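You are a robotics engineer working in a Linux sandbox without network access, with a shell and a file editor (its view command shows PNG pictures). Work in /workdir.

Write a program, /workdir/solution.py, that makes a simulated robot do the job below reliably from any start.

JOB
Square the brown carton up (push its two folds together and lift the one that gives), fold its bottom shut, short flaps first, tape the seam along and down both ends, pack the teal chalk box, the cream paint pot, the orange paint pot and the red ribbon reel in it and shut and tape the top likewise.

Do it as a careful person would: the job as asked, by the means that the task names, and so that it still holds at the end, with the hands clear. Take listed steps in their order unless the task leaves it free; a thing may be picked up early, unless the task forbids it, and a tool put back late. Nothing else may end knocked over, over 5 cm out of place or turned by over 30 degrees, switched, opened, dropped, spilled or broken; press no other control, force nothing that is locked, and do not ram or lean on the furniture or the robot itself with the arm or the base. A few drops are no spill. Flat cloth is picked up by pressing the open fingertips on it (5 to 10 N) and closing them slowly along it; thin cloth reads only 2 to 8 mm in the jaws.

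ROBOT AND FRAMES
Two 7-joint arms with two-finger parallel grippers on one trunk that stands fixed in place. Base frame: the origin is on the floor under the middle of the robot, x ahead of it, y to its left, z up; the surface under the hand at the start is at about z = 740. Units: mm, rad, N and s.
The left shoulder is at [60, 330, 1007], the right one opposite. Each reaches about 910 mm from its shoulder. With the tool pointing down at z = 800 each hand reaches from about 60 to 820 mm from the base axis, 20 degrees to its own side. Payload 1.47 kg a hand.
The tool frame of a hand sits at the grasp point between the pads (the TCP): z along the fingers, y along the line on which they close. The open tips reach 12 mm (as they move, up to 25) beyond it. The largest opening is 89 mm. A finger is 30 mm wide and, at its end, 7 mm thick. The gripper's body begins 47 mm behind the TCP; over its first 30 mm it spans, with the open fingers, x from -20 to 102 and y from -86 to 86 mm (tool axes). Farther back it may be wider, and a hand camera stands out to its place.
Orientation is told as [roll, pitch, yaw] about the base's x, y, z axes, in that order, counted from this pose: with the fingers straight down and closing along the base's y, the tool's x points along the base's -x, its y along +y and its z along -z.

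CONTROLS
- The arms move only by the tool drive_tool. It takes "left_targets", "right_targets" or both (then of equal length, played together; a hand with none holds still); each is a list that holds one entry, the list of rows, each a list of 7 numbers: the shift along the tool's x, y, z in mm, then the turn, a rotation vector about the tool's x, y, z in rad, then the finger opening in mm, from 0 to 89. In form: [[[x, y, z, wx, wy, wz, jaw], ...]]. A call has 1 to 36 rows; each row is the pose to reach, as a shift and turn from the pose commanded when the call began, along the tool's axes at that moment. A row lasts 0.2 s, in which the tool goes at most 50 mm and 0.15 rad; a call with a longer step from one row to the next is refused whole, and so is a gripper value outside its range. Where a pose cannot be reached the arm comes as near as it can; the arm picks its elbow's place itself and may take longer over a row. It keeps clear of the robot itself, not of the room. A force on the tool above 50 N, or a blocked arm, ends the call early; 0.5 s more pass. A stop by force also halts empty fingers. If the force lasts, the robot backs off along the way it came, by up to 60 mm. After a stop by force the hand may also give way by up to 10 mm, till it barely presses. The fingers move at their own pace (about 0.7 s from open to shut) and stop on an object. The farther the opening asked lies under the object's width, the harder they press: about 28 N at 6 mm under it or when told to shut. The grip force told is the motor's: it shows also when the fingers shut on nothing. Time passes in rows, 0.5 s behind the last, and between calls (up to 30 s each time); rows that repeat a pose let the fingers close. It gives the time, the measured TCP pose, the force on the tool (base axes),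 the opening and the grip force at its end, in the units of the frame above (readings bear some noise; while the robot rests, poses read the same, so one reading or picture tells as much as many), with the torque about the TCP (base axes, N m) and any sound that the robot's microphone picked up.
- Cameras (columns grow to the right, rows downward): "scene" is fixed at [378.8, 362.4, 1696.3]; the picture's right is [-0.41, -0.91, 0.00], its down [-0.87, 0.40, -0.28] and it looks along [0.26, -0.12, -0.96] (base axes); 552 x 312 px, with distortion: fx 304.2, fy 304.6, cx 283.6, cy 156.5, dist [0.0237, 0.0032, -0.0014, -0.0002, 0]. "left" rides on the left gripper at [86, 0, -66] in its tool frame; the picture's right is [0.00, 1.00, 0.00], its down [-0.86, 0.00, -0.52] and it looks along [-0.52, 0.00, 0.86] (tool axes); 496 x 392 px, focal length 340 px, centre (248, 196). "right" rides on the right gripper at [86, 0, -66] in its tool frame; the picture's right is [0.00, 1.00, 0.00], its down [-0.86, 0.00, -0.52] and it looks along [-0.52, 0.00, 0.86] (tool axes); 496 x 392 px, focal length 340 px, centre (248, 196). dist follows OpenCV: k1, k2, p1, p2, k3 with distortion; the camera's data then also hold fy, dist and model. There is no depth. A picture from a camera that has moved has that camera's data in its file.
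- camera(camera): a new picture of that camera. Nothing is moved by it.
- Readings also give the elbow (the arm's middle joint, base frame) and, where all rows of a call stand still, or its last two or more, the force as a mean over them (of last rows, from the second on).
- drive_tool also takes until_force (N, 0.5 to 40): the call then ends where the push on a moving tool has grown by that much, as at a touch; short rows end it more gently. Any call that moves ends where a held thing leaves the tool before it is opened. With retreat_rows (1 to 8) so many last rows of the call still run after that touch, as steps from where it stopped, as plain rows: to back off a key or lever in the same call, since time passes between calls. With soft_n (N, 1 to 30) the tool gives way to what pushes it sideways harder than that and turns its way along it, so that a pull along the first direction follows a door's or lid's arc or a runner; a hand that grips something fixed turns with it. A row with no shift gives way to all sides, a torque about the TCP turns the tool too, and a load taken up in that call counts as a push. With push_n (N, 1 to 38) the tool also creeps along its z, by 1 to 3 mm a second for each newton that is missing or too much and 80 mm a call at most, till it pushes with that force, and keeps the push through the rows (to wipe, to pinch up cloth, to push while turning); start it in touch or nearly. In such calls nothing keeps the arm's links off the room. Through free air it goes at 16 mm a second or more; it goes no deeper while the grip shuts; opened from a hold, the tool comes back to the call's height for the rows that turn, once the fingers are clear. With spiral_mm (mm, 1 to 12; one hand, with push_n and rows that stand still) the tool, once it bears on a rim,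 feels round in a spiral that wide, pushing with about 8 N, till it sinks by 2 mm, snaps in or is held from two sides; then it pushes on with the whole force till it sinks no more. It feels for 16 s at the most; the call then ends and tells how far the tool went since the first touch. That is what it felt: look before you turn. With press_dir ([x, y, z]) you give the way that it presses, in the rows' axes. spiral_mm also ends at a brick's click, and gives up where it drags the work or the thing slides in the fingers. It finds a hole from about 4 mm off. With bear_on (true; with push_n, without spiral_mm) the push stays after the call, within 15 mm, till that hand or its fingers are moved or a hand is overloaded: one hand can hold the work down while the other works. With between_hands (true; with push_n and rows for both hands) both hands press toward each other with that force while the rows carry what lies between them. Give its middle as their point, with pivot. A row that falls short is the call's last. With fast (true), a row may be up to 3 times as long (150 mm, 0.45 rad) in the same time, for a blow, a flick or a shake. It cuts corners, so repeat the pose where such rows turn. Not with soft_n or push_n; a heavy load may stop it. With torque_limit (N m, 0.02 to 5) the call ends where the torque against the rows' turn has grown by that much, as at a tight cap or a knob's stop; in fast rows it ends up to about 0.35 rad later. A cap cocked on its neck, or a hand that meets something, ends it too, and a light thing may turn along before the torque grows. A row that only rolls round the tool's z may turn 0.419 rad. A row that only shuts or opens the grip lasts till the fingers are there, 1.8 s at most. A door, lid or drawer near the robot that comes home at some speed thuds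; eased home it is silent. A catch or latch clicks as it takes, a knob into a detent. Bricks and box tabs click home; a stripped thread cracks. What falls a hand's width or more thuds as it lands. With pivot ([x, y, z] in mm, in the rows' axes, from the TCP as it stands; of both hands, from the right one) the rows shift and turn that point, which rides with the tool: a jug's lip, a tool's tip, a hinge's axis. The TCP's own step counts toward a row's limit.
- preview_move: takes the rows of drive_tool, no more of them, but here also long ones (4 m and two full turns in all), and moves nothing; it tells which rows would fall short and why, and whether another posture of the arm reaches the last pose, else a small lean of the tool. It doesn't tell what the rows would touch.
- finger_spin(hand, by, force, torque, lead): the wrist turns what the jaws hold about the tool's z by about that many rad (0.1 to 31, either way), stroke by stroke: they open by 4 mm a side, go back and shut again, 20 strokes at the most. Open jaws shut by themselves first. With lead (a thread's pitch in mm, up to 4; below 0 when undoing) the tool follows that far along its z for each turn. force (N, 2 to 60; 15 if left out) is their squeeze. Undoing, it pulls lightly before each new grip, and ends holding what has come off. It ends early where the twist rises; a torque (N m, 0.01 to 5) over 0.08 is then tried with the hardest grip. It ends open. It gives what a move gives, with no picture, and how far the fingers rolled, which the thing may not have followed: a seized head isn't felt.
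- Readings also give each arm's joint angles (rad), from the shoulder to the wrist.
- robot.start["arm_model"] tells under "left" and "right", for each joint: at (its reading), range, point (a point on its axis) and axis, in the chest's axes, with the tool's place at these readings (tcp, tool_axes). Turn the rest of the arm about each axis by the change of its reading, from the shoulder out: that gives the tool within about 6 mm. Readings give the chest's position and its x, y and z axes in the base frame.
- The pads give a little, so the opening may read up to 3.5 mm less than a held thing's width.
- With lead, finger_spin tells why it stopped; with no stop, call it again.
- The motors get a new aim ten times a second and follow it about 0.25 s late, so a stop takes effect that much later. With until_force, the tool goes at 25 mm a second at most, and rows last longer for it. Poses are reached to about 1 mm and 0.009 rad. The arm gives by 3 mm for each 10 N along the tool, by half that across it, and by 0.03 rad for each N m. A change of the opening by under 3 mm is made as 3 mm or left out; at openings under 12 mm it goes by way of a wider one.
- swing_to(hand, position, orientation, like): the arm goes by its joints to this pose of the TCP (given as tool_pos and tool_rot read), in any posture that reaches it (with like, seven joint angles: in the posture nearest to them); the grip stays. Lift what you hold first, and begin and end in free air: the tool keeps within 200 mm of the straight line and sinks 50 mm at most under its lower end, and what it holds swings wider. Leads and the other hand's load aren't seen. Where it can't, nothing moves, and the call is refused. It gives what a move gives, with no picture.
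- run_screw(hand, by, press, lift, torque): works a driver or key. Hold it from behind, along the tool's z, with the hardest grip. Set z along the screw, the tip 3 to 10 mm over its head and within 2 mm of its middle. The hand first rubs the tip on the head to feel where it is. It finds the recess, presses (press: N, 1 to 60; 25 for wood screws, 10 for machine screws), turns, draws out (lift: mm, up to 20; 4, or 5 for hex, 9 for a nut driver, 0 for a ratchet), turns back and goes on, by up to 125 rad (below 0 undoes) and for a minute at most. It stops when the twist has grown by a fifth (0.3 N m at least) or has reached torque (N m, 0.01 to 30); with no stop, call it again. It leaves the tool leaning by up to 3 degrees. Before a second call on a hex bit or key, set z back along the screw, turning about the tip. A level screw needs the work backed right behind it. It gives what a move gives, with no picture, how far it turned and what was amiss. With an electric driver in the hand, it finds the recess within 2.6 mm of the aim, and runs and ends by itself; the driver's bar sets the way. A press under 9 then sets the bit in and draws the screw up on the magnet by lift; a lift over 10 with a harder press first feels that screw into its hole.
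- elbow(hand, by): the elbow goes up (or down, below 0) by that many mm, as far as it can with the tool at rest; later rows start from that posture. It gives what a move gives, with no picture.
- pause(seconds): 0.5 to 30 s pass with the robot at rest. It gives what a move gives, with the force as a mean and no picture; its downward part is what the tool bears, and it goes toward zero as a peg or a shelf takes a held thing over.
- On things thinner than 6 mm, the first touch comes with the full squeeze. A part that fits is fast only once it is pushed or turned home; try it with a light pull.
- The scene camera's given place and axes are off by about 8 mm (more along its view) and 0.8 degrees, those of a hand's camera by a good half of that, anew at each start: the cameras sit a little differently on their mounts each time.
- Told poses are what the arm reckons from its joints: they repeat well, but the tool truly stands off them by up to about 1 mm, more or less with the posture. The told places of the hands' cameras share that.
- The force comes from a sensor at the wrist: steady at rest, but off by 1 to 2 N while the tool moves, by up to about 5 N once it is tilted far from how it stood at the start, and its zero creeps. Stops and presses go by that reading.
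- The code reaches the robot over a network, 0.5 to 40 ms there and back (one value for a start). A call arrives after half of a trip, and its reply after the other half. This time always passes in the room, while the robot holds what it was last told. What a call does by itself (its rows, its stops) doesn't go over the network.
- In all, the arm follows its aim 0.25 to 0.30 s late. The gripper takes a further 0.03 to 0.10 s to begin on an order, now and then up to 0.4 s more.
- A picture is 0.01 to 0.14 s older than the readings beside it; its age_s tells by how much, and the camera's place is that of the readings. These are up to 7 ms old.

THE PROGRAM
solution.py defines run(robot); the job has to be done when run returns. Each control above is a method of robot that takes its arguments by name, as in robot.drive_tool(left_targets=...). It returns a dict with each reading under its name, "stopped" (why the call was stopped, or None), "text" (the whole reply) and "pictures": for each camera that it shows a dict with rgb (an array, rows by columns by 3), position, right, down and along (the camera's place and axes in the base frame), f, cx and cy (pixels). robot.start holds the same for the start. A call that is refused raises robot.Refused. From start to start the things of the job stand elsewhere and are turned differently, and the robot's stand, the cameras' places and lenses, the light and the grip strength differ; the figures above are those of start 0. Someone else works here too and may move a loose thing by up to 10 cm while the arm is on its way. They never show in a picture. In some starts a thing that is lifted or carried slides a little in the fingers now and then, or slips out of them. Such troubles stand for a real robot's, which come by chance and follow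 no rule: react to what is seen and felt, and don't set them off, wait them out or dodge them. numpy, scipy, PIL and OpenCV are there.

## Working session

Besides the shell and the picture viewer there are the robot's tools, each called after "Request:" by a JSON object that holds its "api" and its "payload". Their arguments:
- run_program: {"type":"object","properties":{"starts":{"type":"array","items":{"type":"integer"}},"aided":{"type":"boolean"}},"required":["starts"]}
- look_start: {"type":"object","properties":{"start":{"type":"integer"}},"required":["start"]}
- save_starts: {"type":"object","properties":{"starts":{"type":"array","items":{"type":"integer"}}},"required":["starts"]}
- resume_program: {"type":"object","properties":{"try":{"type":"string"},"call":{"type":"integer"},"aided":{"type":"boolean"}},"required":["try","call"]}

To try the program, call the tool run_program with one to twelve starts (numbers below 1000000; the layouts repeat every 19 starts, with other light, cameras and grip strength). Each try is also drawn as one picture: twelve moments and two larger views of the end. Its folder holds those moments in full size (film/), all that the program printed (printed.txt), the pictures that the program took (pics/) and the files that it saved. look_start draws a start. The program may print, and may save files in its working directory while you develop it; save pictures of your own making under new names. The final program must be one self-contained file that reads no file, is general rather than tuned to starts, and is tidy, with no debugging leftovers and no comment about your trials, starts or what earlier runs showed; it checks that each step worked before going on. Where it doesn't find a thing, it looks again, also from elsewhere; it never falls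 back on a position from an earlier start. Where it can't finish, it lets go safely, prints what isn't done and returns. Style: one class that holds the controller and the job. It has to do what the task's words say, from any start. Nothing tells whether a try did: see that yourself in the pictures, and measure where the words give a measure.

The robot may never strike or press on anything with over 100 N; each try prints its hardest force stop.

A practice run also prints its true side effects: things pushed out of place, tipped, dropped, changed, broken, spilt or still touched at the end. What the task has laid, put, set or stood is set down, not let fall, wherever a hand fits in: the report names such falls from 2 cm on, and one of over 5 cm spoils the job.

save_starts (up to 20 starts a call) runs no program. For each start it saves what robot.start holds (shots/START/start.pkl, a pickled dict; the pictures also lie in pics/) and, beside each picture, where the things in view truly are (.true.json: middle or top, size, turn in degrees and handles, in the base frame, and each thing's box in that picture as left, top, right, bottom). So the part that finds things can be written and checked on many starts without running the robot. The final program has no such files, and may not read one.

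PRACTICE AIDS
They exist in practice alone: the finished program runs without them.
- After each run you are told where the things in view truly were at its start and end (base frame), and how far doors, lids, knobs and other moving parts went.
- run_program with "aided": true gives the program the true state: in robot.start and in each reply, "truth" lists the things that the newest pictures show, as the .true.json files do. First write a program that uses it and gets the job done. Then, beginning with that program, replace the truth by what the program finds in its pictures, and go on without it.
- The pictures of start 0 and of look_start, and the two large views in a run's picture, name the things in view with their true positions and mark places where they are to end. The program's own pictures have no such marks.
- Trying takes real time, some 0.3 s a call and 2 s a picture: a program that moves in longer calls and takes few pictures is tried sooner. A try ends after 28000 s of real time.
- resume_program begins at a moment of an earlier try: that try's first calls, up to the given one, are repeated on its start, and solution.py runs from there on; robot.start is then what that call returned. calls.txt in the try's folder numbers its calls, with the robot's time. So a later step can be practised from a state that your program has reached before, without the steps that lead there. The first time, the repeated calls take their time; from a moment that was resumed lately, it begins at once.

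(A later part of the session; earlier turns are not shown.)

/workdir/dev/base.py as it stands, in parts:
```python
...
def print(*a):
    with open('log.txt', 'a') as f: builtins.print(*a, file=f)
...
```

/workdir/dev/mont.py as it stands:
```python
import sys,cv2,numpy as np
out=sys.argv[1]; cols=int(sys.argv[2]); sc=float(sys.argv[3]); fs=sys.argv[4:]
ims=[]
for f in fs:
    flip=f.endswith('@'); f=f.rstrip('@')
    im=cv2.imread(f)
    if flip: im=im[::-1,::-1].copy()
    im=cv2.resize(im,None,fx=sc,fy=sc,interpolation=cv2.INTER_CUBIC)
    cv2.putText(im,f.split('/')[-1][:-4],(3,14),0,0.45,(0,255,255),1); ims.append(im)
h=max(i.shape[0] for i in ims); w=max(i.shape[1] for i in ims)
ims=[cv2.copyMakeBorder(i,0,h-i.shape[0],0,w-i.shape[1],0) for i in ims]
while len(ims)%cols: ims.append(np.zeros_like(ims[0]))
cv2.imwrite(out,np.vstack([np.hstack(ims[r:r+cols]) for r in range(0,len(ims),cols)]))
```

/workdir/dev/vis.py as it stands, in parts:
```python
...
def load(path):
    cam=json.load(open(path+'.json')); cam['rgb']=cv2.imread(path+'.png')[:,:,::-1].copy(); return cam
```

```bash
cd /workdir; cat dev/base.py; cat dev/mk.sh dev/lg.sh dev/mv.sh
```

```text
import numpy as np, re, cv2, math, json, builtins, pickle
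from scipy.spatial.transform import Rotation as Rot
np.set_printoptions(precision=1, suppress=True, linewidth=200)
def print(*a):
    with open('log.txt', 'a') as f: builtins.print(*a, file=f)
R0 = np.diag([-1.0, 1.0, -1.0])
def V(*a): return np.array(a, float)
def unit(v):
    v = np.asarray(v, float); return v / np.linalg.norm(v)
def rpy2R(r): return Rot.from_euler('xyz', r).as_matrix() @ R0
def R2rpy(R): return Rot.from_matrix(R @ R0).as_euler('xyz')
def rot(axis, deg): return Rot.from_rotvec(unit(axis) * math.radians(deg)).as_matrix()
def frame(z, x):
    z = unit(z); x = unit(np.asarray(x, float) - z * np.dot(x, z)); return np.column_stack([x, np.cross(z, x), z])
def tipz(w): return math.sqrt(55 ** 2 - (w / 2 - 9) ** 2) - 29.9
def sind(a): return math.sin(math.radians(a))
def cosd(a): return math.cos(math.radians(a))
X, Y, Z = np.eye(3)
H = ('left', 'right')
MODEL = {'left': {'at': [-0.72693, -0.65101, 0.50702, 2.1656, 0.30002, 1.56312, 2.82848], 'range': [[-3.05433, 3.05433], [-2.02458, 2.05949], [-3.05433, 3.05433], [-0.05236, 3.15905], [-3.05433, 3.05433], [-1.65806, 3.10669], [-3.05433, 3.05433]], 'point': [[60.0, 330.0, 0.0], [60.0, 330.0, 0.0], [-72.7, 212.0, 233.1], [-28.5, 217.2, 260.9], [304.9, 301.1, 332.6], [304.9, 301.1, 332.6], [377.3, 324.4, 235.6]], 'axis': [[0.0, 0.0, -1.0], [-0.6645, 0.7473, 0.0], [0.4529, 0.4027, -0.7955], [-0.2922, 0.9099, 0.2943], [-0.9514, -0.3078, 0.007], [-0.3078, 0.9515, -0.0013], [-0.0011, 0.001, 1.0]], 'slides': [False, False, False, False, False, False, False], 'tcp': [377.5, 324.2, 85.8], 'tool_axes': [[-1.0, 0.0001, -0.0011], [0.0001, 1.0, -0.001], [0.0011, -0.001, -1.0]]}, 'right': {'at': [0.48293, -0.00716, 0.09495, 1.93714, 0.0007, 1.21143, -2.56406], 'range': [[-3.05433, 3.05433], [-2.02458, 2.05949], [-3.05433, 3.05433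], [-0.05236, 3.15905], [-3.05433, 3.05433], [-1.65806, 3.10669], [-3.05433, 3.05433]], 'point': [[60.0, -330.0, 0.0], [60.0, -330.0, 0.0], [58.1, -331.0, 293.0], [102.1, -302.3, 293.4], [393.5, -112.3, 245.6], [393.5, -112.3, 245.6], [457.2, -70.8, 148.6]], 'axis': [[0.0, 0.0, 1.0], [-0.4644, 0.8856, 0.0], [-0.0064, -0.0033, 1.0], [-0.5462, 0.8377, -0.0007], [0.7844, 0.5112, -0.3514], [-0.546, 0.8378, 0.0], [0.0002, 0.0001, -1.0]], 'slides': [False, False, False, False, False, False, False], 'tcp': [457.3, -70.8, -1.2], 'tool_axes': [[-1.0, -0.0001, -0.0002], [-0.0001, 1.0, 0.0001], [0.0002, 0.0001, -1.0]]}}
class Arm:
    def __init__(s, m, chest=(0, 0, 1007)):
        s.q0 = V(*m['at']); s.lo, s.hi = np.array(m['range']).T
        s.pt = np.array(m['point']) + V(*chest); s.ax = np.array([unit(a) for a in m['axis']])
        s.tcp = V(*m['tcp']) + V(*chest); s.R = Rot.from_matrix(np.array(m['tool_axes']).T).as_matrix()
        s.K = [np.array([[0, -a[2], a[1]], [a[2], 0, -a[0]], [-a[1], a[0], 0]]) for a in s.ax]
        s.K2 = [k @ k for k in s.K]
    def fk(s, q):
        R = np.eye(3); t = np.zeros(3); P = []; A = []
        for i in range(7):
            P.append(R @ s.pt[i] + t); A.append(R @ s.ax[i]); d = q[i] - s.q0[i]
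            R = R @ (np.eye(3) + math.sin(d) * s.K[i] + (1 - math.cos(d)) * s.K2[i]); t = P[-1] - R @ s.pt[i]
        return R @ s.tcp + t, R @ s.R, np.array(P), np.array(A)
    def ik(s, p, R, q, pull=0.0, iters=60):
        q = np.array(q, float)
        for it in range(iters):
            pc, Rc, P, A = s.fk(q)
            e = np.r_[(p - pc) / 300, Rot.from_matrix(R @ Rc.T).as_rotvec()]
            err = np.linalg.norm(e)
            if err < 1e-3 and (not pull or it > iters - 15): break
            J = np.vstack([np.cross(A, pc - P).T / 300, A.T])
            Ji = J.T @ np.linalg.inv(J @ J.T + 1e-3 * np.eye(6))
            dq = Ji @ e
            if pull and it < iters - 15:
                g = -q * V(0, 0, 1, 0, .15, 0, 0) + 3 * (np.maximum(0, s.lo + .35 - q) - np.maximum(0, q - s.hi + .35))
                dq += pull * (g - Ji @ (J @ g))
            q = np.clip(q + dq * min(1, 0.4 / max(np.abs(dq).max(), 1e-9)), s.lo + .02, s.hi - .02)
        return q, err
    def solve(s, p, R):
        out = []
        d = p - s.pt[0]; q1 = math.atan2(d[1], d[0]) * np.sign(s.ax[0][2])
        for q5 in (0, 1.4, -1.4):
            for q7 in (0, 2, -2):
                q, err = s.ik(p, R, [q1, 0.1, 0, 1.8, q5, 1.2, q7], pull=0.3)
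                if err < 3e-3 and all(np.abs(q - o).max() > .2 for o in out): out.append(q)
        return sorted(out, key=lambda q: q[2] ** 2 + .15 * q[4] ** 2 + .05 * q[6] ** 2 + (q[0] - q1) ** 2 * .3)
class B:
    def __init__(s, robot):
        s.r = robot; s.last = robot.start; s.cmd = {}; s.jaw = {}; s.truth = {}; s.n = 0
        s.take(robot.start)
        s.arm = {h: Arm(robot.start.get('arm_model', MODEL)[h]) for h in H}
        for h in H:
            s.sync(h); s.jaw[h] = min(89, s.last[h + '_width'])
            if s.last[h + '_finger_force'] > 5: s.jaw[h] = 0
        s.n = 0
    def take(s, rep):
        s.n += 1
        if 'left_tool_pos' in rep: s.last = rep
        s.lasttruth = rep.get('truth') or []
        for t in s.lasttruth: s.truth[t['name']] = t
        for k in rep:
            if not (k.startswith(('left', 'right', 'chest', 'stop')) or k in ('stopped', 'text', 'clock', 'truth', 'pictures', 'taken', 'arm_model')): print('   >>', k, str(rep[k])[:200])
        return rep
    def pose(s, h): return V(*s.last[h + '_tool_pos']), rpy2R(s.last[h + '_tool_rot'])
    def sync(s, h): s.cmd[h] = s.pose(h)
    def F(s, h): return V(*s.last[h + '_ft_force'])
    def q(s, h): return V(*s.last[h + '_joint angles'])
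    def rows(s, h, poses):
        p0, Ra = s.cmd[h]; out = []
        for p, R, j in poses:
            out.append([float(v) for v in (*(Ra.T @ (p - p0)), *Rot.from_matrix(Ra.T @ R).as_rotvec(), j)])
        return out
    def check(s, h):
        p, R = s.pose(h); dp = np.linalg.norm(p - s.cmd[h][0]); da = Rot.from_matrix(R.T @ s.cmd[h][1]).magnitude()
        F = np.linalg.norm(s.F(h)); T = np.linalg.norm(s.last[h + '_torque'])
        if dp > 2.5 + .9 * F or da > .02 + .05 * T + .004 * F:
            print('   OFF', h, p - s.cmd[h][0], '%.3f' % da, 'q', s.last[h + '_joint angles'], [l[:200] for l in s.last['text'].split('\n') if 'row' in l or 'reach' in l]); s.sync(h)
    def play(s, paths, **kw):
        n = max(len(p) for p in paths.values())
        paths = {h: p + [p[-1]] * (n - len(p)) for h, p in paths.items()}
        i = 0
        while i < n:
            a = {h + '_targets': [s.rows(h, p[i:i + 36])] for h, p in paths.items()}
            rep = s.take(s.r.drive_tool(**a, **kw))
            for h, p in paths.items():
                e = p[i:i + 36][-1]; s.cmd[h] = e[:2]; s.jaw[h] = e[2]
            if rep['stopped']:
                if 'as much as was asked' not in rep['stopped']: print('STOP', rep['stopped'][:80])
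                for h in paths: s.sync(h)
                if 'held thing left' in rep['stopped'] and 'until_force' not in kw:
                    i += max(0, int(re.search(r'row (\d+)', rep['stopped']).group(1)) - 2); continue
                break
            for h in paths:
                if 'push_n' in kw or 'soft_n' in kw: s.sync(h)
                else: s.check(h)
            i += 36
        return rep
    def duo(s, *ways, step=40, turn=.12, **kw):
        a = {h: (*s.cmd[h], s.jaw[h]) for h in H}; P = {h: [] for h in H}
        for w in ways:
            w = dict(zip(H, w)); n = max(len(s.seg(a[h], w[h], step, turn)) for h in H)
            for h in H: P[h] += s.seg(a[h], w[h], n=n)
            a = w
        return s.play(P, **kw)
    def seg(s, a, b, step=40, turn=0.12, n=None):
        w = Rot.from_matrix(a[1].T @ b[1]).as_rotvec()
        if n is None: n = max(1, int(math.ceil(max(np.linalg.norm(b[0] - a[0]) / step, np.linalg.norm(w) / turn))))
        return [(a[0] + (b[0] - a[0]) * k / n, a[1] @ Rot.from_rotvec(w * k / n).as_matrix(), b[2]) for k in range(1, n + 1)]
    def path(s, h, *ways, step=40, turn=0.12):
        a = (*s.cmd[h], s.jaw[h]); out = []
        for w in ways:
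            w = list(w) + [None] * (3 - len(w))
            b = tuple(a[i] if w[i] is None else w[i] for i in range(3))
            out += s.seg(a, b, step, turn); a = b
        return out
    def go(s, h, p=None, R=None, j=None, step=40, turn=0.12, **kw):
        return s.play({h: s.path(h, (p, R, j), step=step, turn=turn)}, **kw)
    def by(s, h, d, **kw): return s.go(h, s.cmd[h][0] + np.asarray(d, float), **kw)
    def via(s, h, *ways, step=40, turn=0.12, **kw):
        return s.play({h: s.path(h, *ways, step=step, turn=turn)}, **kw)
    def grip(s, h, j): return s.play({h: [(*s.cmd[h], j)] * 2})
    def swing(s, h, p, R, like=None):
        if like is None:
            qs = s.arm[h].solve(p, R); like = qs[0] if qs else None
        kw = {} if like is None else {'like': [float(v) for v in like]}
        rep = s.take(s.r.swing_to(hand=h, position=[float(v) for v in p], orientation=[float(v) for v in R2rpy(R)], **kw))
        s.cmd[h] = (np.array(p, float), R)
        if rep['stopped']: print('STOP', rep['stopped']); s.sync(h)
        s.check(h)
        return rep
    def pic(s, c):
        return s.take(s.r.camera(camera=c))['pictures'][c]
    def snap(s, c, name):
        p = s.pic(c); cv2.imwrite('v_%s.png' % name, p['rgb'][:, :, ::-1])
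        pickle.dump((p, s.lasttruth, {k: v for k, v in s.last.items() if k.startswith(('left', 'right'))}), open('v_%s.pkl' % name, 'wb')); return p
    def look(s, h, eye, at, up=Z):
        al = unit(at - eye); rt = unit(np.cross(al, up)); dn = np.cross(al, rt)
        C = np.column_stack([rt, dn, al]); Ct = np.column_stack([V(0, 1, 0), unit(V(-.856, 0, -.517)), unit(V(-.517, 0, .856))])
        R = C @ Ct.T
        return eye - R @ V(86, 0, -66), R
    def cs(s):
        T = {t['name']: t for t in s.lasttruth}; c = T.get('brown carton')
        a = ' '.join('%s%s=%g' % (n[13], {'bott': 'B', 'top ': 'T', 'wall': 'W'}[n.split(' ', 3)[3][:4]], t['now']) for n, t in sorted(T.items()) if 'now' in t and (abs(t['now']) >= 1 or 'wall' in n) and 'back wall' not in n)
        return ('C%s y%d t%d ' % (V(*c['centre']).astype(int), c['yaw'], c['tilt']) if c else '') + a
    def fs(s, tag='', hands=H):
        L = s.last
        print('#%d' % s.n, tag, 'S' if L['stopped'] else '', *['%s%s F%s w%.0f |' % (h[0], V(*L[h + '_tool_pos']).round().astype(int), s.F(h), L[h + '_width']) for h in hands], s.cs())
    def gs(s, tag=''):
        g = [t for t in s.lasttruth if t['name'] == 'red tape gun']; L = s.last
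        print('#%d' % s.n, tag, 'S' if L['stopped'] else '', 'r%s F%s T%s w%.1f f%.0f' % (V(*L['right_tool_pos']).round().astype(int), s.F('right'), L['right_torque'], L['right_width'], L['right_finger_force']), 'lF', s.F('left'), g and (g[0]['centre'], g[0]['yaw'], g[0]['tilt'], g[0].get('handles')))
ROLLER = V(141.5, -51, 0)
def gunR(t, n, beta):
    x = -cosd(beta) * t - sind(beta) * n; y = -sind(beta) * t + cosd(beta) * n
    return np.column_stack([x, y, np.cross(x, y)])

def palm(o, tau, d=-Z, cam=1): return frame(d*cosd(tau)-o*sind(tau), o*cam)
def hp(pt,o,tau,d=-Z,cam=1,w=60):
    R=palm(o,tau,d,cam); return (pt-R@V(-13.6*cam,0,tipz(w)),R,w)
def poke(P, n, R, w):
    tip = P + n*(15*abs(R[:,0]@n) + (w/2+5)*abs(R[:,1]@n))
    return (tip-R[:,2]*tipz(w),R,w)
def flap(hinge, o, al, rho, R, w, off=0):
    f = Z*cosd(al)-o*sind(al); n = o*cosd(al)+Z*sind(al)
    return poke(hinge+f*rho+n*(3.5+off), n, R, w)
def box(b):
    T={t['name']:t for t in b.lasttruth}; t=T.get('brown carton') or b.truth['brown carton']
    u = V(cosd(t['yaw']), sind(t['yaw']), 0); v = np.cross(Z,u)
    return V(*t['centre'])+v*76.75,u,v
PG=V(-42,-20,2); RG=frame(-Z,-X)
def gun(roller, t, beta):
    Gw = gunR(t, Z, beta); return roller+Gw@(PG-ROLLER), Gw@RG, 0
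#!/bin/bash
cd /workdir; cat "$@" > solution.py; python3 -m py_compile solution.py
#!/bin/bash
cd /workdir; d=$(ls -d runs/* | tail -1); echo $d; cut -c1-${1:-250} $d/log.txt; tail -5 $d/printed.txt | cut -c1-250
#!/bin/bash
# mv.sh cols scale names...
cd /workdir; d=$(ls -d runs/* | tail -1); cd $d; c=$1; s=$2; shift 2; fs=""
for n in "$@"; do if [[ $n == *@ ]]; then fs="$fs v_${n%@}.png@"; else fs="$fs v_$n.png"; fi; done
python3 /workdir/dev/mont.py /workdir/pics/m.png $c $s $fs
```

```bash
cd /workdir; for e in 6 7 8 10 11 12; do echo "### e$e"; cat dev/e$e.py; done; cat dev/vis.py dev/mont.py
```

```text
### e6
def square(b, top=140):
    t = b.truth['brown carton']; c = V(*t['centre']); c[2]=740
    u = V(cosd(t['yaw']), sind(t['yaw']), 0); v = np.cross(Z,u)
    fl=c-110*u; fr=c+260*u
    L=lambda p,ta=5: hp(p,-u,ta); Rr=lambda p: hp(p,u,15,cam=-1)
    b.swing('right',*Rr(fr+8*u+Z*150)[:2]); b.swing('left',*L(fl-8*u+Z*150)[:2])
    b.duo((L(fl-8*u+Z*15),Rr(fr+8*u+Z*20)))
    for h in H: b.by(h,-Z*25,step=2,until_force=3)
    b.by('left',Z*0.5); b.by('right',Z*2.0)
    b.by('left',u*8,step=3); b.by('right',-u*25,step=2,until_force=4); b.fs('push')
    tl=b.cmd['left'][0]+b.cmd['left'][1]@V(-13.6,0,tipz(60)); tr=b.cmd['right'][0]+b.cmd['right'][1]@V(13.6,0,tipz(60))
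    print(tl-fl,tr-fr,(tr-tl)@u)
    def way(th,pre,ta,sh=0):
        za=30*(sind(ta)-sind(5)); ph=math.degrees(math.asin(za/220))
        A=tl+u*sh+Z*za
        C=tr+u*(sh-150*(1-cosd(th-ph)))+Z*(150*(sind(th-ph)-sind(2))-min(2,th/20))
        d=unit(C-A)
        return L(A+d*pre*V(1,1,0),ta), Rr(C-d*pre)
    def st(*W): b.duo(*[way(*w) for w in W],step=6,turn=.04); b.fs(W[-1])
    st((2,14,5)); st((6,14,5),(10,11,5)); st((15,8,5),(20,6,5)); st((30,4,5),(45,2,5,20),(60,1,5,50)); st((75,1,9,90),(88,1,15,110))
    sh=110
    def C(th,r): return tr+u*(sh-150+r*cosd(th))+Z*(r*sind(th)-150*sind(2))
    b.go('right',*Rr(C(87,145.5)),step=3); b.fs('press')
    b.via('left',(b.cmd['left'][0]-u*10-Z*3,),(b.cmd['left'][0]-u*30+Z*60,),(b.cmd['left'][0]-u*70+Z*200,),step=20); b.fs('left off')
    for ths in ([95,105,115],[125,top-5,top]):
        b.via('right',*[Rr(C(th,146.5)) for th in ths],step=6); b.fs(ths,['right'])
    for th in (125,110,100,90,80):
        b.go('right',*Rr(C(th,147.5)),step=6); b.fs(th,['right'])
    b.by('right',u*10+Z*10,step=4); b.fs(); b.by('right',Z*50); b.take(b.r.pause(seconds=10)); b.fs()
def run(robot):
    b = B(robot)
    square(b)
    print(robot.preview_move(right_targets=[[[0,0,-20,0,0,0,60]]]))
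    b.snap('scene','s'); b.fs()
### e7
def lineup(b, c, u, d, gap):
    return hp(c-u*(113.5+gap),-u,20,d), hp(c+u*(113.5+gap),u,20,d)
def run(robot):
    b = B(robot); b.jaw={h:60 for h in H}
    t = b.truth['brown carton']; th=82
    u = V(cosd(t['yaw']), sind(t['yaw']), 0); v = np.cross(Z,u)
    c = V(*t['centre']); c[2]=740+78.5; c+=u*75*cosd(th)
    D=lambda ph: v*sind(ph)-Z*cosd(ph)
    l,r=lineup(b,c+Z*150,u,D(45),25)
    b.swing('left',*l[:2]); b.swing('right',*r[:2]); print(b.q('left').round(2).tolist(),b.q('right').round(2).tolist())
    b.duo(lineup(b,c,u,D(45),25)); b.fs('beside')
    b.duo(lineup(b,c,u,D(45),0),step=6); b.fs('touch')
    b.duo(lineup(b,c,u,D(45),-4),step=2); b.fs('squeeze')
    b.duo(lineup(b,c+Z*75,u,D(45),-4),step=15); b.fs('lift'); b.snap('scene','a')
    b.duo(*[lineup(b,c+Z*75,u,D(p),-4) for p in range(40,-46,-5)],turn=.1); b.fs('turn'); b.snap('scene','b'); print(b.q('left').round(2).tolist(),b.q('right').round(2).tolist())
    e=c.copy(); e[2]=740+124
    b.duo(lineup(b,e+Z*4,u,D(-45),-4),step=10); b.fs('low')
    b.duo(lineup(b,e,u,D(-45),-4),step=2); b.fs('down')
    b.duo(lineup(b,e,u,D(-45),3),step=2); b.fs('open')
    b.duo(lineup(b,e,u,D(-45),25),lineup(b,e+Z*150,u,D(-30),35),step=15); b.fs('away'); b.snap('scene','c'); b.snap('left','l'); b.fs()
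    for t in b.lasttruth:
        if 'carton' in t['name']: print(t['name'],t.get('centre'),t.get('now'))
### e8
def flap(hinge, o, al, rho, tau, w=60, off=0):
    R = palm(o,tau); f = Z*cosd(al)-o*sind(al); n = o*cosd(al)+Z*sind(al)
    tip = hinge+f*rho+n*(3.5+off+15*abs(R[:,0]@n))
    return (tip-R[:,2]*tipz(w),R,w)
def run(robot):
    b = B(robot); b.jaw={h:60 for h in H}; b.snap('scene','0')
    t = b.truth['brown carton']
    u = V(cosd(t['yaw']), sind(t['yaw']), 0); v = np.cross(Z,u)
    c = V(*t['centre'])+v*76.75
    S=lambda al,rho,tau,off=0,dz=0: tuple(flap(c+o*110+Z*(44.5+dz),o,al,rho,tau,off=off) for o in (-u,u))
    b.duo(S(0,55,20,10,40),S(0,55,20,10)); b.fs('ready')
    for al in (15,30,45,60,75,90,105,120,135):
        b.duo(S(al-7.5,55-al/15,20-al/15),S(al,55-al/15,20-al/15),step=8); b.fs(al)
    b.snap('scene','a')
    for al in (120,105,90,75,60):
        b.duo(S(al,50,12),step=8); b.fs(al)
    b.duo(S(60,50,20,0,60)); b.fs('off'); b.snap('scene','b'); b.snap('left','l'); b.take(robot.pause(seconds=10)); b.fs()
### e10
def box(b):
    T={t['name']:t for t in b.lasttruth}; t=T['brown carton']
    u = V(cosd(t['yaw']), sind(t['yaw']), 0); v = np.cross(Z,u)
    return V(*t['centre'])+v*76.75,u,v
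def run(robot):
    b = B(robot); b.jaw={h:60 for h in H}; b.snap('scene','0')
    c,u,v=box(b); yaw=b.truth['brown carton']['yaw']
    b.go('left',V(450,300,1100))
    def G(c,yaw,dz=0,j=30):
        u=V(cosd(yaw),sind(yaw),0); v=np.cross(Z,u)
        return c-v*76.75+Z*(124+dz), frame(-Z,u), j
    b.via('right',G(c,yaw,60),G(c,yaw,0),step=25); b.grip('right',0); b.fs('grip',['right'])
    c2=V(470,20,c[2])
    b.via('right',*[G(c+(c2-c)*k/8,yaw+(-15-yaw)*k/8,0,0) for k in range(1,9)],step=15,turn=.08); b.fs('turned',['right'])
    b.grip('right',30); b.by('right',Z*60); b.by('right',V(0,-120,0)); b.snap('scene','a'); b.fs()
    c,u,v=box(b)
    RA=frame(-Z*cosd(22)-v*sind(22),-v)
    A=lambda h,x=12: (c+v*x+Z*(48+h)-RA@V(-15,0,tipz(89)),RA,89)
    b.swing('left',*A(130)[:2]); b.go('left',*A(45,0)); b.snap('left','l0'); b.snap('scene','b'); b.fs('over')
    for h,x in ((30,10),(15,25),(0,35),(-8,35)):
        b.go('left',*A(h,x),step=5); b.fs(h)
    RB=palm(-v,30)
    F=lambda al,rho=62,off=0,dz=0: flap(c-v*75+u*0+Z*(48+dz),-v,al,rho,RB,40,off)
    b.via('right',F(0,off=25,dz=40),F(0,off=12)); b.fs('ready')
    for al in (5,15,25,40,55,70,90):
        b.via('right',F(al-5),F(al),step=5); b.fs(al)
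        if np.linalg.norm(b.F('right'))>15: break
    b.snap('scene','c')
### e11
def box(b):
    T={t['name']:t for t in b.lasttruth}; t=T['brown carton']
    u = V(cosd(t['yaw']), sind(t['yaw']), 0); v = np.cross(Z,u)
    return V(*t['centre'])+v*76.75,u,v
def run(robot):
    b = B(robot); b.snap('scene','0')
    c,u,v=box(b)
    RA=frame(-Z*cosd(17)-v*sind(17),-v)
    A=lambda h,x=42: (c+v*x+Z*(48+h)-RA@V(-15,0,tipz(89)),RA,89)
    b.swing('left',*A(130)[:2]); b.go('left',*A(45)); b.fs('over')
    b.go('left',*A(-6),step=5); b.fs('hold')
    RB=palm(-v,30)
    F=lambda al,rho=60,off=0,dz=0: flap(c-v*75-u*72+Z*(48+dz),-v,al,rho,RB,0,off)
    b.via('right',F(0,off=25,dz=40),F(0,off=12)); b.fs('ready')
    for al in (15,30,45,62):
        b.via('right',F(al-7),F(al),step=5); b.fs(al)
        if np.linalg.norm(b.F('right'))>15: return
    b.snap('scene','a')
    b.via('left',A(25),A(120,60),step=15); b.fs('A off')
    b.via('right',F(75),F(90),step=5); b.fs(90); b.by('right',-Z*2); b.fs()
    c,u,v=box(b)
    RL=frame(-Z*cosd(30)-v*sind(30),u)
    G=lambda al,rho=62,off=0,dz=0: flap(c+v*75-u*72+Z*(48+dz),v,al,rho,RL,0,off)
    b.via('left',G(0,off=25,dz=60),G(0,off=12)); b.fs('ready')
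    for al in (15,30,45,60,75,90):
        b.via('left',G(al-7),G(al),step=5); b.fs(al)
        if np.linalg.norm(b.F('left'))>15: return
    b.by('left',-Z*2); b.fs(); b.snap('scene','b')
    b.duo((G(70),F(70)),(G(45),F(45)),(G(30,off=10),F(30,off=10)),(G(30,off=30,dz=60),F(30,off=30,dz=60)),step=10); b.fs('free'); b.take(robot.pause(seconds=10)); b.fs()
    b.snap('scene','c'); b.snap('left','l')
### e12
def run(robot):
    b = B(robot); b.snap('scene','0')
    c,u,v=box(b); t=-u
    g = b.truth['red tape gun']; G = rot(Z, g['yaw']); p = V(*g['centre'])+G@PG
    b.by('right',V(0,-150,0)); b.swing('right', p+V(0,0,150), G@RG); b.go('right', p+V(0,0,60), j=50); b.go('right', p, step=15); b.grip('right',0); b.gs('grip')
    b.by('right',V(0,0,30),step=5); b.by('right',V(0,0,260),step=20); b.gs('up')
    top=c+Z*51.5
    RL=frame(-Z*cosd(25)+u*sind(25),u)
    def P(al,rho=58,dz=0):
        w=2*(75-rho*sind(al)+3.5*cosd(al)); h=rho*cosd(al)+3.5*sind(al)-3.5
        return top-u*80+Z*(h+dz)-RL@V(-15,0,tipz(w)),RL,w
    a=P(40,dz=40); b.go('left',a[0],a[1],89); b.go('left',P(40)[0],j=89,step=10); b.fs('over',['left'])
    for al in (42,50,60,70,80,90):
        b.via('left',P(al-3),P(al),step=4); b.fs(al,['left'])
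    b.by('left',-Z*3,step=2); b.fs('hold',['left']); b.snap('scene','a')
    c,u,v=box(b); t=-u; top=c+Z*51.5
    s=top+u*(113.5+12+12)-Z*52
    print([q.round(2).tolist() for q in b.arm['right'].solve(*gun(s+Z*120,t,90)[:2])],b.q('right').round(2).tolist())
    b.go('right',*gun(s+Z*120-v*120,t,90),turn=.1); b.go('right',*gun(s+Z*120,t,90),step=20); b.go('right',*gun(s,t,90),step=15); b.gs('at wall'); print(b.q('right').round(2).tolist())
    b.snap('scene','b'); b.snap('left','l'); b.snap('right','r')
import numpy as np, cv2, json, pickle
def proj(cam,P):
    d=np.asarray(P,float)-np.array(cam['position'])
    z=d@np.array(cam['along']); x=d@np.array(cam['right'])/z; y=d@np.array(cam['down'])/z
    if cam.get('dist') is not None:
        k1,k2,p1,p2,k3=cam['dist']; r2=np.minimum(x*x+y*y,3); g=1+k1*r2+k2*r2*r2+k3*r2**3
        x,y=x*g+2*p1*x*y+p2*(r2+2*x*x), y*g+p1*(r2+2*y*y)+2*p2*x*y
    u=cam['cx']+cam['f']*x; v=cam['cy']+cam.get('fy',cam['f'])*y
    return np.stack([np.where(z>1,u,-1e4),np.where(z>1,v,-1e4)],-1)
def rect(cam,o,ax,ay,nx,ny):
    # pixel (r,c) -> o + c*ax + r*ay
    c,r=np.meshgrid(np.arange(nx),np.arange(ny))
    uv=proj(cam,np.array(o)+c[...,None]*np.array(ax)+r[...,None]*np.array(ay)).astype(np.float32)
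    return cv2.remap(cam['rgb'],uv[...,0]-0.5,uv[...,1]-0.5,cv2.INTER_CUBIC)
def load(path):
    cam=json.load(open(path+'.json')); cam['rgb']=cv2.imread(path+'.png')[:,:,::-1].copy(); return cam
import sys,cv2,numpy as np
out=sys.argv[1]; cols=int(sys.argv[2]); sc=float(sys.argv[3]); fs=sys.argv[4:]
ims=[]
for f in fs:
    flip=f.endswith('@'); f=f.rstrip('@')
    im=cv2.imread(f)
    if flip: im=im[::-1,::-1].copy()
    im=cv2.resize(im,None,fx=sc,fy=sc,interpolation=cv2.INTER_CUBIC)
    cv2.putText(im,f.split('/')[-1][:-4],(3,14),0,0.45,(0,255,255),1); ims.append(im)
h=max(i.shape[0] for i in ims); w=max(i.shape[1] for i in ims)
ims=[cv2.copyMakeBorder(i,0,h-i.shape[0],0,w-i.shape[1],0) for i in ims]
while len(ims)%cols: ims.append(np.zeros_like(ims[0]))
cv2.imwrite(out,np.vstack([np.hstack(ims[r:r+cols]) for r in range(0,len(ims),cols)]))
```

```bash
cd /workdir; ls runs/023_start1 runs/023_start1/film | head -60; cat runs/023_start1/log.txt | cut -c1-260; python3 -c "
import json
for t in json.load(open('shots/1/pics/000_scene.true.json')): print(t)
" | cut -c1-500
```

```text
runs/023_start1:
calls.txt
film
film.png
log.txt
pics
printed.txt
solution.py
v_0.pkl
v_0.png
v_a.pkl
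v_a.png
v_b.pkl
v_b.png
v_l.pkl
v_l.png
v_r.pkl
v_r.png

runs/023_start1/film:
00_129s.png
01_137s.png
02_144s.png
03_152s.png
04_160s.png
05_169s.png
06_180s.png
07_192s.png
08_203s.png
09_203s.png
10_207s.png
11_207s.png
#6 grip  r[ 415 -331  771] F[-1.6  0.2  1.1] T[0.0, -0.02, 0.09] w22.0 f20 lF [ 0.  -0.4  0. ] ([455.0, -308.0, 769.0], 8.0, 0, [[365.0, -338.0, 769.0]])
#8 up  r[ 415 -331 1061] F[-0.8 -0.2 -4.1] T[-0.08, 0.17, 0.0] w22.0 f20 lF [ 0.5 -0.5  0. ] ([461.0, -308.0, 1034.0], 7.0, 34, [[387.0, -335.0, 1087.0]])
#10 over  l[421  82 979] F[ 0.2  0.4 -0.4] w89 | C[459 -17 864] y-22 t90 bB=42.7 bT=1.2 fB=40.9 fT=-1 lB=86.3 lW=90 rB=86.1
#11 42  l[420  82 979] F[ 0.4  0.4 -0.2] w78 | C[459 -17 864] y-22 t90 bB=42.5 bT=1.2 fB=40.9 fT=-1 lB=86.3 lW=90 rB=86.1
#12 50  l[419  82 978] F[1.4 0.6 2.5] w66 | C[460 -17 864] y-22 t90 bB=47.2 fB=46.9 lB=86.7 lW=89.9 rB=86.7
#13 60  l[418  82 973] F[-0.5  1.   4.4] w50 | C[459 -17 864] y-22 t90 bB=58.2 fB=57.7 lB=87.6 lW=89.9 rB=87.6
#14 70  l[417  82 967] F[-0.8  0.7  6.9] w42 | C[459 -17 864] y-22 t90 bB=65.2 fB=64.9 lB=88.1 lW=89.9 rB=88.1
#15 80  l[418  82 959] F[1.1 0.5 8.1] w38 | C[459 -17 864] y-22 t90 bB=73.3 fB=72.7 lB=88.6 lW=89.9 rB=88.6
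#16 90  l[417  82 950] F[0.  0.5 8.4] w33 | C[459 -17 864] y-22 t90 bB=82.5 fB=82.2 lB=89.2 lW=89.9 rB=89.2
#17 hold  l[417  82 948] F[ 0.2 -0.4  8.5] w33 | C[459 -17 864] y-22 t90 bB=84.9 fB=84.8 lB=89.4 lW=89.9 rB=89.4
[[0.17, 0.63, -0.08, 1.4, -1.3, -1.15, 1.06], [0.23, 0.18, 0.03, 1.84, 1.88, 1.0, -2.12], [-0.57, 1.19, 1.59, 1.26, -3.03, -0.49, 1.85]] [-0.29, -0.43, 0.23, 2.18, 0.1, 1.39, 2.92]
   OFF right [-107.3 -121.8  -63.6] 1.412 q [-2.306, -1.175, 1.051, 1.604, 1.555, 2.717, 3.06] ['right hand out of reach, approached as far as the arm can: row 11 (row 11: joint 7 at its end (1 is at the shoulder); short by 8.0 mm and 0.07 rad)']
   OFF right [-152.6 -233.1  -63.1] 1.413 q [-2.304, -1.173, 1.051, 1.606, 1.553, 2.716, 3.06] ['right hand out of reach, approached as far as the arm can: row 1 (row 1: joint 7 at its end (1 is at the shoulder); short by 19.0 mm and 0.087 rad)']
   OFF right [-152.9 -231.7   55.8] 1.415 q [-2.306, -1.173, 1.056, 1.597, 1.548, 2.717, 3.058] ['right hand out of reach, approached as far as the arm can: row 1 (row 1: joint 7 at its end (1 is at the shoulder); short by 14.0 mm and 0.07 rad)']
#21 at wall  r[ 490 -242 1103] F[ 0.5 -0.3 -4.6] T[0.02, 0.3, 0.04] w22.0 f20 lF [0.  0.5 7.4] ([533.0, -230.0, 1065.0], 8.0, 71, [[474.0, -250.0, 1138.0]])
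[-2.31, -1.17, 1.06, 1.6, 1.55, 2.72, 3.06]
time_s
things
```

View /workdir/start0/pics/000_scene.png

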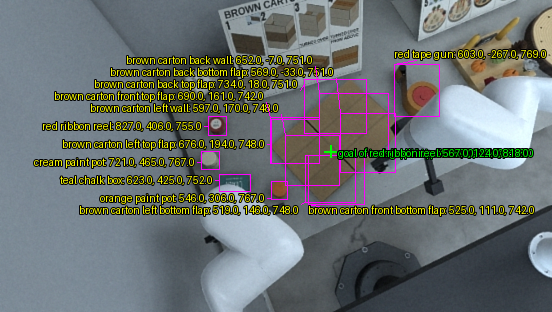

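```bash
cd /workdir; ls pics; ls runs; ls runs/*/v_*.png | tr '\n' ' ' | cut -c1-2500; python3 -c "
import json
for t in json.load(open('shots/1/pics/000_scene.true.json'))['things']:
    if 'flap' not in t['name']: print(t)
" | cut -c1-400
```

```text
all_a.png
all_b.png
m.png
m2.png
s0_left.png
s0_right.png
s0_scene.png
002_start1
003_start16
004_start16
005_start16
006_start16
007_start16
008_start16
009_start16
010_start16
011_start16
012_start16
013_start1
014_start1
015_start1
016_start1
017_start1
018_start1
019_start1
020_start1
021_start1
022_start1
023_start1
runs/004_start16/v_end.png runs/004_start16/v_r30.png runs/004_start16/v_r90.png runs/004_start16/v_s30.png runs/004_start16/v_s90.png runs/005_start16/v_f1.png runs/005_start16/v_f2.png runs/005_start16/v_l-10.png runs/005_start16/v_l0.png runs/005_start16/v_l15.png runs/006_start16/v_pin.png runs/006_start16/v_r20.png runs/006_start16/v_s20.png runs/008_start16/v_a.png runs/008_start16/v_b.png runs/008_start16/v_c.png runs/008_start16/v_cr.png runs/008_start16/v_end.png runs/009_start16/v_cr.png runs/009_start16/v_end.png runs/009_start16/v_s30.png runs/009_start16/v_s90.png runs/010_start16/v_grip.png runs/010_start16/v_l0.png runs/010_start16/v_l1.png runs/010_start16/v_l2.png runs/010_start16/v_l3.png runs/010_start16/v_pre.png runs/010_start16/v_s2.png runs/010_start16/v_s3.png runs/010_start16/v_up.png runs/010_start16/v_work.png runs/011_start16/v_l0.png runs/011_start16/v_l2.png runs/011_start16/v_l3.png runs/012_start16/v_l0.png runs/012_start16/v_l2.png runs/012_start16/v_l3.png runs/013_start1/v_s.png runs/014_start1/v_s.png runs/015_start1/v_s.png runs/017_start1/v_s.png runs/018_start1/v_a.png runs/018_start1/v_b.png runs/018_start1/v_c.png runs/018_start1/v_l.png runs/019_start1/v_0.png runs/019_start1/v_a.png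 runs/019_start1/v_b.png runs/019_start1/v_l.png runs/020_start1/v_0.png runs/020_start1/v_a.png runs/020_start1/v_b.png runs/020_start1/v_l.png runs/021_start1/v_0.png runs/021_start1/v_a.png runs/021_start1/v_b.png runs/021_start1/v_c.png runs/021_start1/v_l0.png runs/022_start1/v_0.png runs/022_start1/v_a.png runs/022_start1/v_b.png runs/022_start1/v_c.png runs/022_start1/v_l.png runs/023_start1/v_0.png runs/023_start1/v_a.png runs/023_start1/v_b.png runs/023_start1/v_l.png runs/023_start1/v_r.png 
{'name': 'brown carton', 'centre': [499.0, 70.0, 742.0], 'size': [220.0, 96.0, 4.0], 'yaw': -95.0, 'tilt': 0, 'foot_top_z': [740.0, 744.0]}
{'name': 'teal chalk box', 'centre': [579.0, 355.0, 752.0], 'size': [88.0, 50.0, 24.0], 'yaw': 55.0, 'tilt': 0, 'foot_top_z': [740.0, 764.0], 'box': [201, 119, 226, 143]}
{'name': 'brown carton inside', 'top': [457.0, 73.0, 819.0], 'size': [208.0, 138.0], 'yaw': -95.0}
{'name': 'cream paint pot', 'centre': [490.0, 285.0, 767.0], 'size': [47.0, 47.0, 54.0], 'yaw': 79.0, 'tilt': 0, 'foot_top_z': [740.0, 794.0], 'box': [220, 147, 237, 167]}
{'name': 'orange paint pot', 'centre': [388.0, 333.0, 767.0], 'size': [47.0, 47.0, 54.0], 'yaw': 154.0, 'tilt': 0, 'foot_top_z': [740.0, 794.0], 'box': [200, 177, 218, 196]}
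{'name': 'red ribbon reel', 'centre': [592.0, 251.0, 755.0], 'size': [54.0, 54.0, 31.0], 'yaw': 109.0, 'tilt': 0, 'foot_top_z': [740.0, 771.0], 'box': [234, 121, 252, 140]}
{'name': 'brown carton back wall', 'centre': [487.0, -80.0, 751.0], 'moves': 'turns', 'axis': [-1.0, 0.08, 0.0], 'pivot': [479.0, -189.0, 749.0], 'now': 178.0, 'shut_open': [90.0, 0.0], 'box': [306, 149, 379, 187]}
{'name': 'brown carton left wall', 'centre': [502.0, 105.0, 748.0], 'moves': 'turns', 'axis': [-1.0, 0.08, 0.0], 'pivot': [496.0, 30.0, 749.0], 'now': 2.0, 'shut_open': [90.0, 0.0], 'box': [260, 144, 310, 176]}
{'name': 'red tape gun', 'centre': [459.0, -300.0, 769.0], 'size': [307.0, 125.0, 58.0], 'yaw': 14.0, 'tilt': 0, 'foot_top_z': [740.0, 798.0], 'handles': [[372.0, -339.0, 769.0]], 'box': [389, 132, 438, 227]}
{'name': 'carton leaflet', 'centre': [784.0, 4.0, 873.0], 'size': [420.0, 193.0, 265.0], 'yaw': -85.0, 'tilt': 0, 'foot_top_z': [740.0, 1005.0], 'box': [254, 22, 397, 112]}
```

```bash
cd /workdir; python3 dev/mont.py pics/m.png 3 1.0 runs/010_start16/v_pre.png runs/010_start16/v_grip.png runs/010_start16/v_up.png runs/010_start16/v_l0.png runs/010_start16/v_l2.png runs/012_start16/v_l3.png
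```

```text
(no output)
```

View /workdir/pics/m.png

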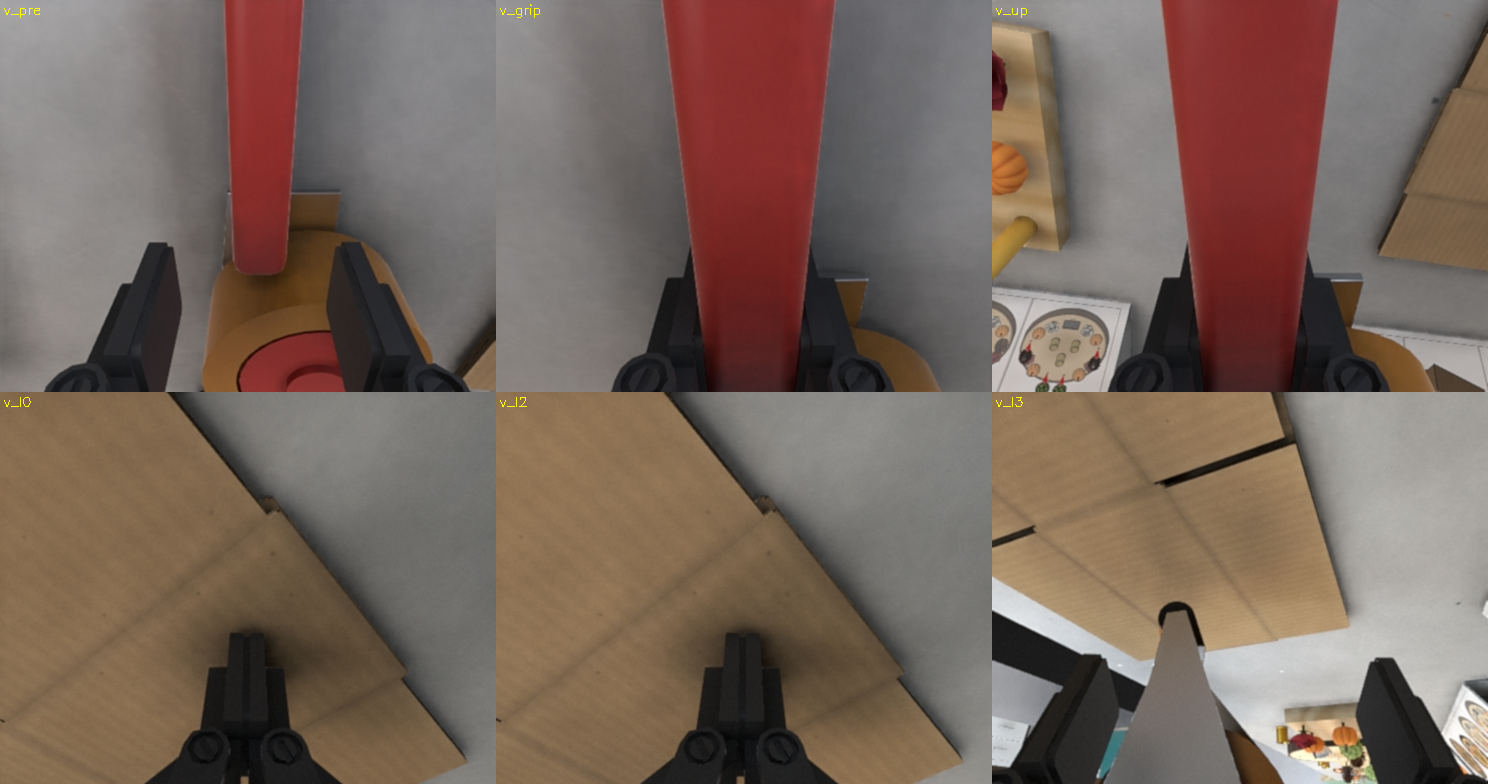

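```bash
cd /workdir; ls runs/002_start1/pics runs/003_start16/pics | grep png | tr '\n' ' '; ls runs/002_start1 runs/003_start16; cat dev/e1.py | head -30
```

```text
000_left.png 000_right.png 000_scene.png 002_right.png 004_right.png 009_right.png 014_right.png 019_right.png 024_right.png 029_right.png 000_left.png 000_right.png 000_scene.png 005_right.png 007_right.png 010_right.png 020_scene.png 023_right.png 029_right.png 030_scene.png 036_right.png 037_scene.png 041_scene.png runs/002_start1:
calls.txt
film
film.png
pics
printed.txt
solution.py

runs/003_start16:
calls.txt
film
film.png
pics
printed.txt
solution.py
def run(robot):
    b = B(robot)
    print(robot.start.keys())
    print([t['name'] for t in robot.start['truth']])
    h='right'
    # leaflet (start 1)
    for eye, at in [(V(520,100,1000),V(760,100,880)),(V(520,-90,1000),V(760,-90,880))]:
        p,R = b.look(h, eye, at, up=-Z)
        rep=b.go(h,p,R); b.show(); print(rep['text']); print(rep.keys(), rep['pictures'].keys())
        b.pic(h)
    g=V(459,-300,769)
    for eye,at,up in [(g+V(-20,0,300),g+V(0,0,0),-X),(g+V(80,20,200),g+V(80,20,0),-X),(g+V(30,200,150),g+V(70,20,0),-Z),(g+V(60,-170,150),g+V(70,20,0),-Z),(g+V(-120,130,170),g+V(-20,0,0),-Z)]:
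        p,R = b.look(h, eye, at, up=up)
        b.go(h,b.cmd[h][0]*V(1,1,0)+V(0,0,1000))
        b.go(h,p*V(1,1,0)+V(0,0,1000),R)
        rep=b.go(h,p,R); b.show()
        rep=robot.camera(camera=h); print(rep['text'], rep.keys())
```

```bash
cd /workdir; p=runs/002_start1/pics; python3 dev/mont.py pics/m.png 3 1.0 $p/002_right.png $p/004_right.png $p/009_right.png $p/014_right.png $p/019_right.png $p/024_right.png $p/029_right.png
```

```text
(no output)
```

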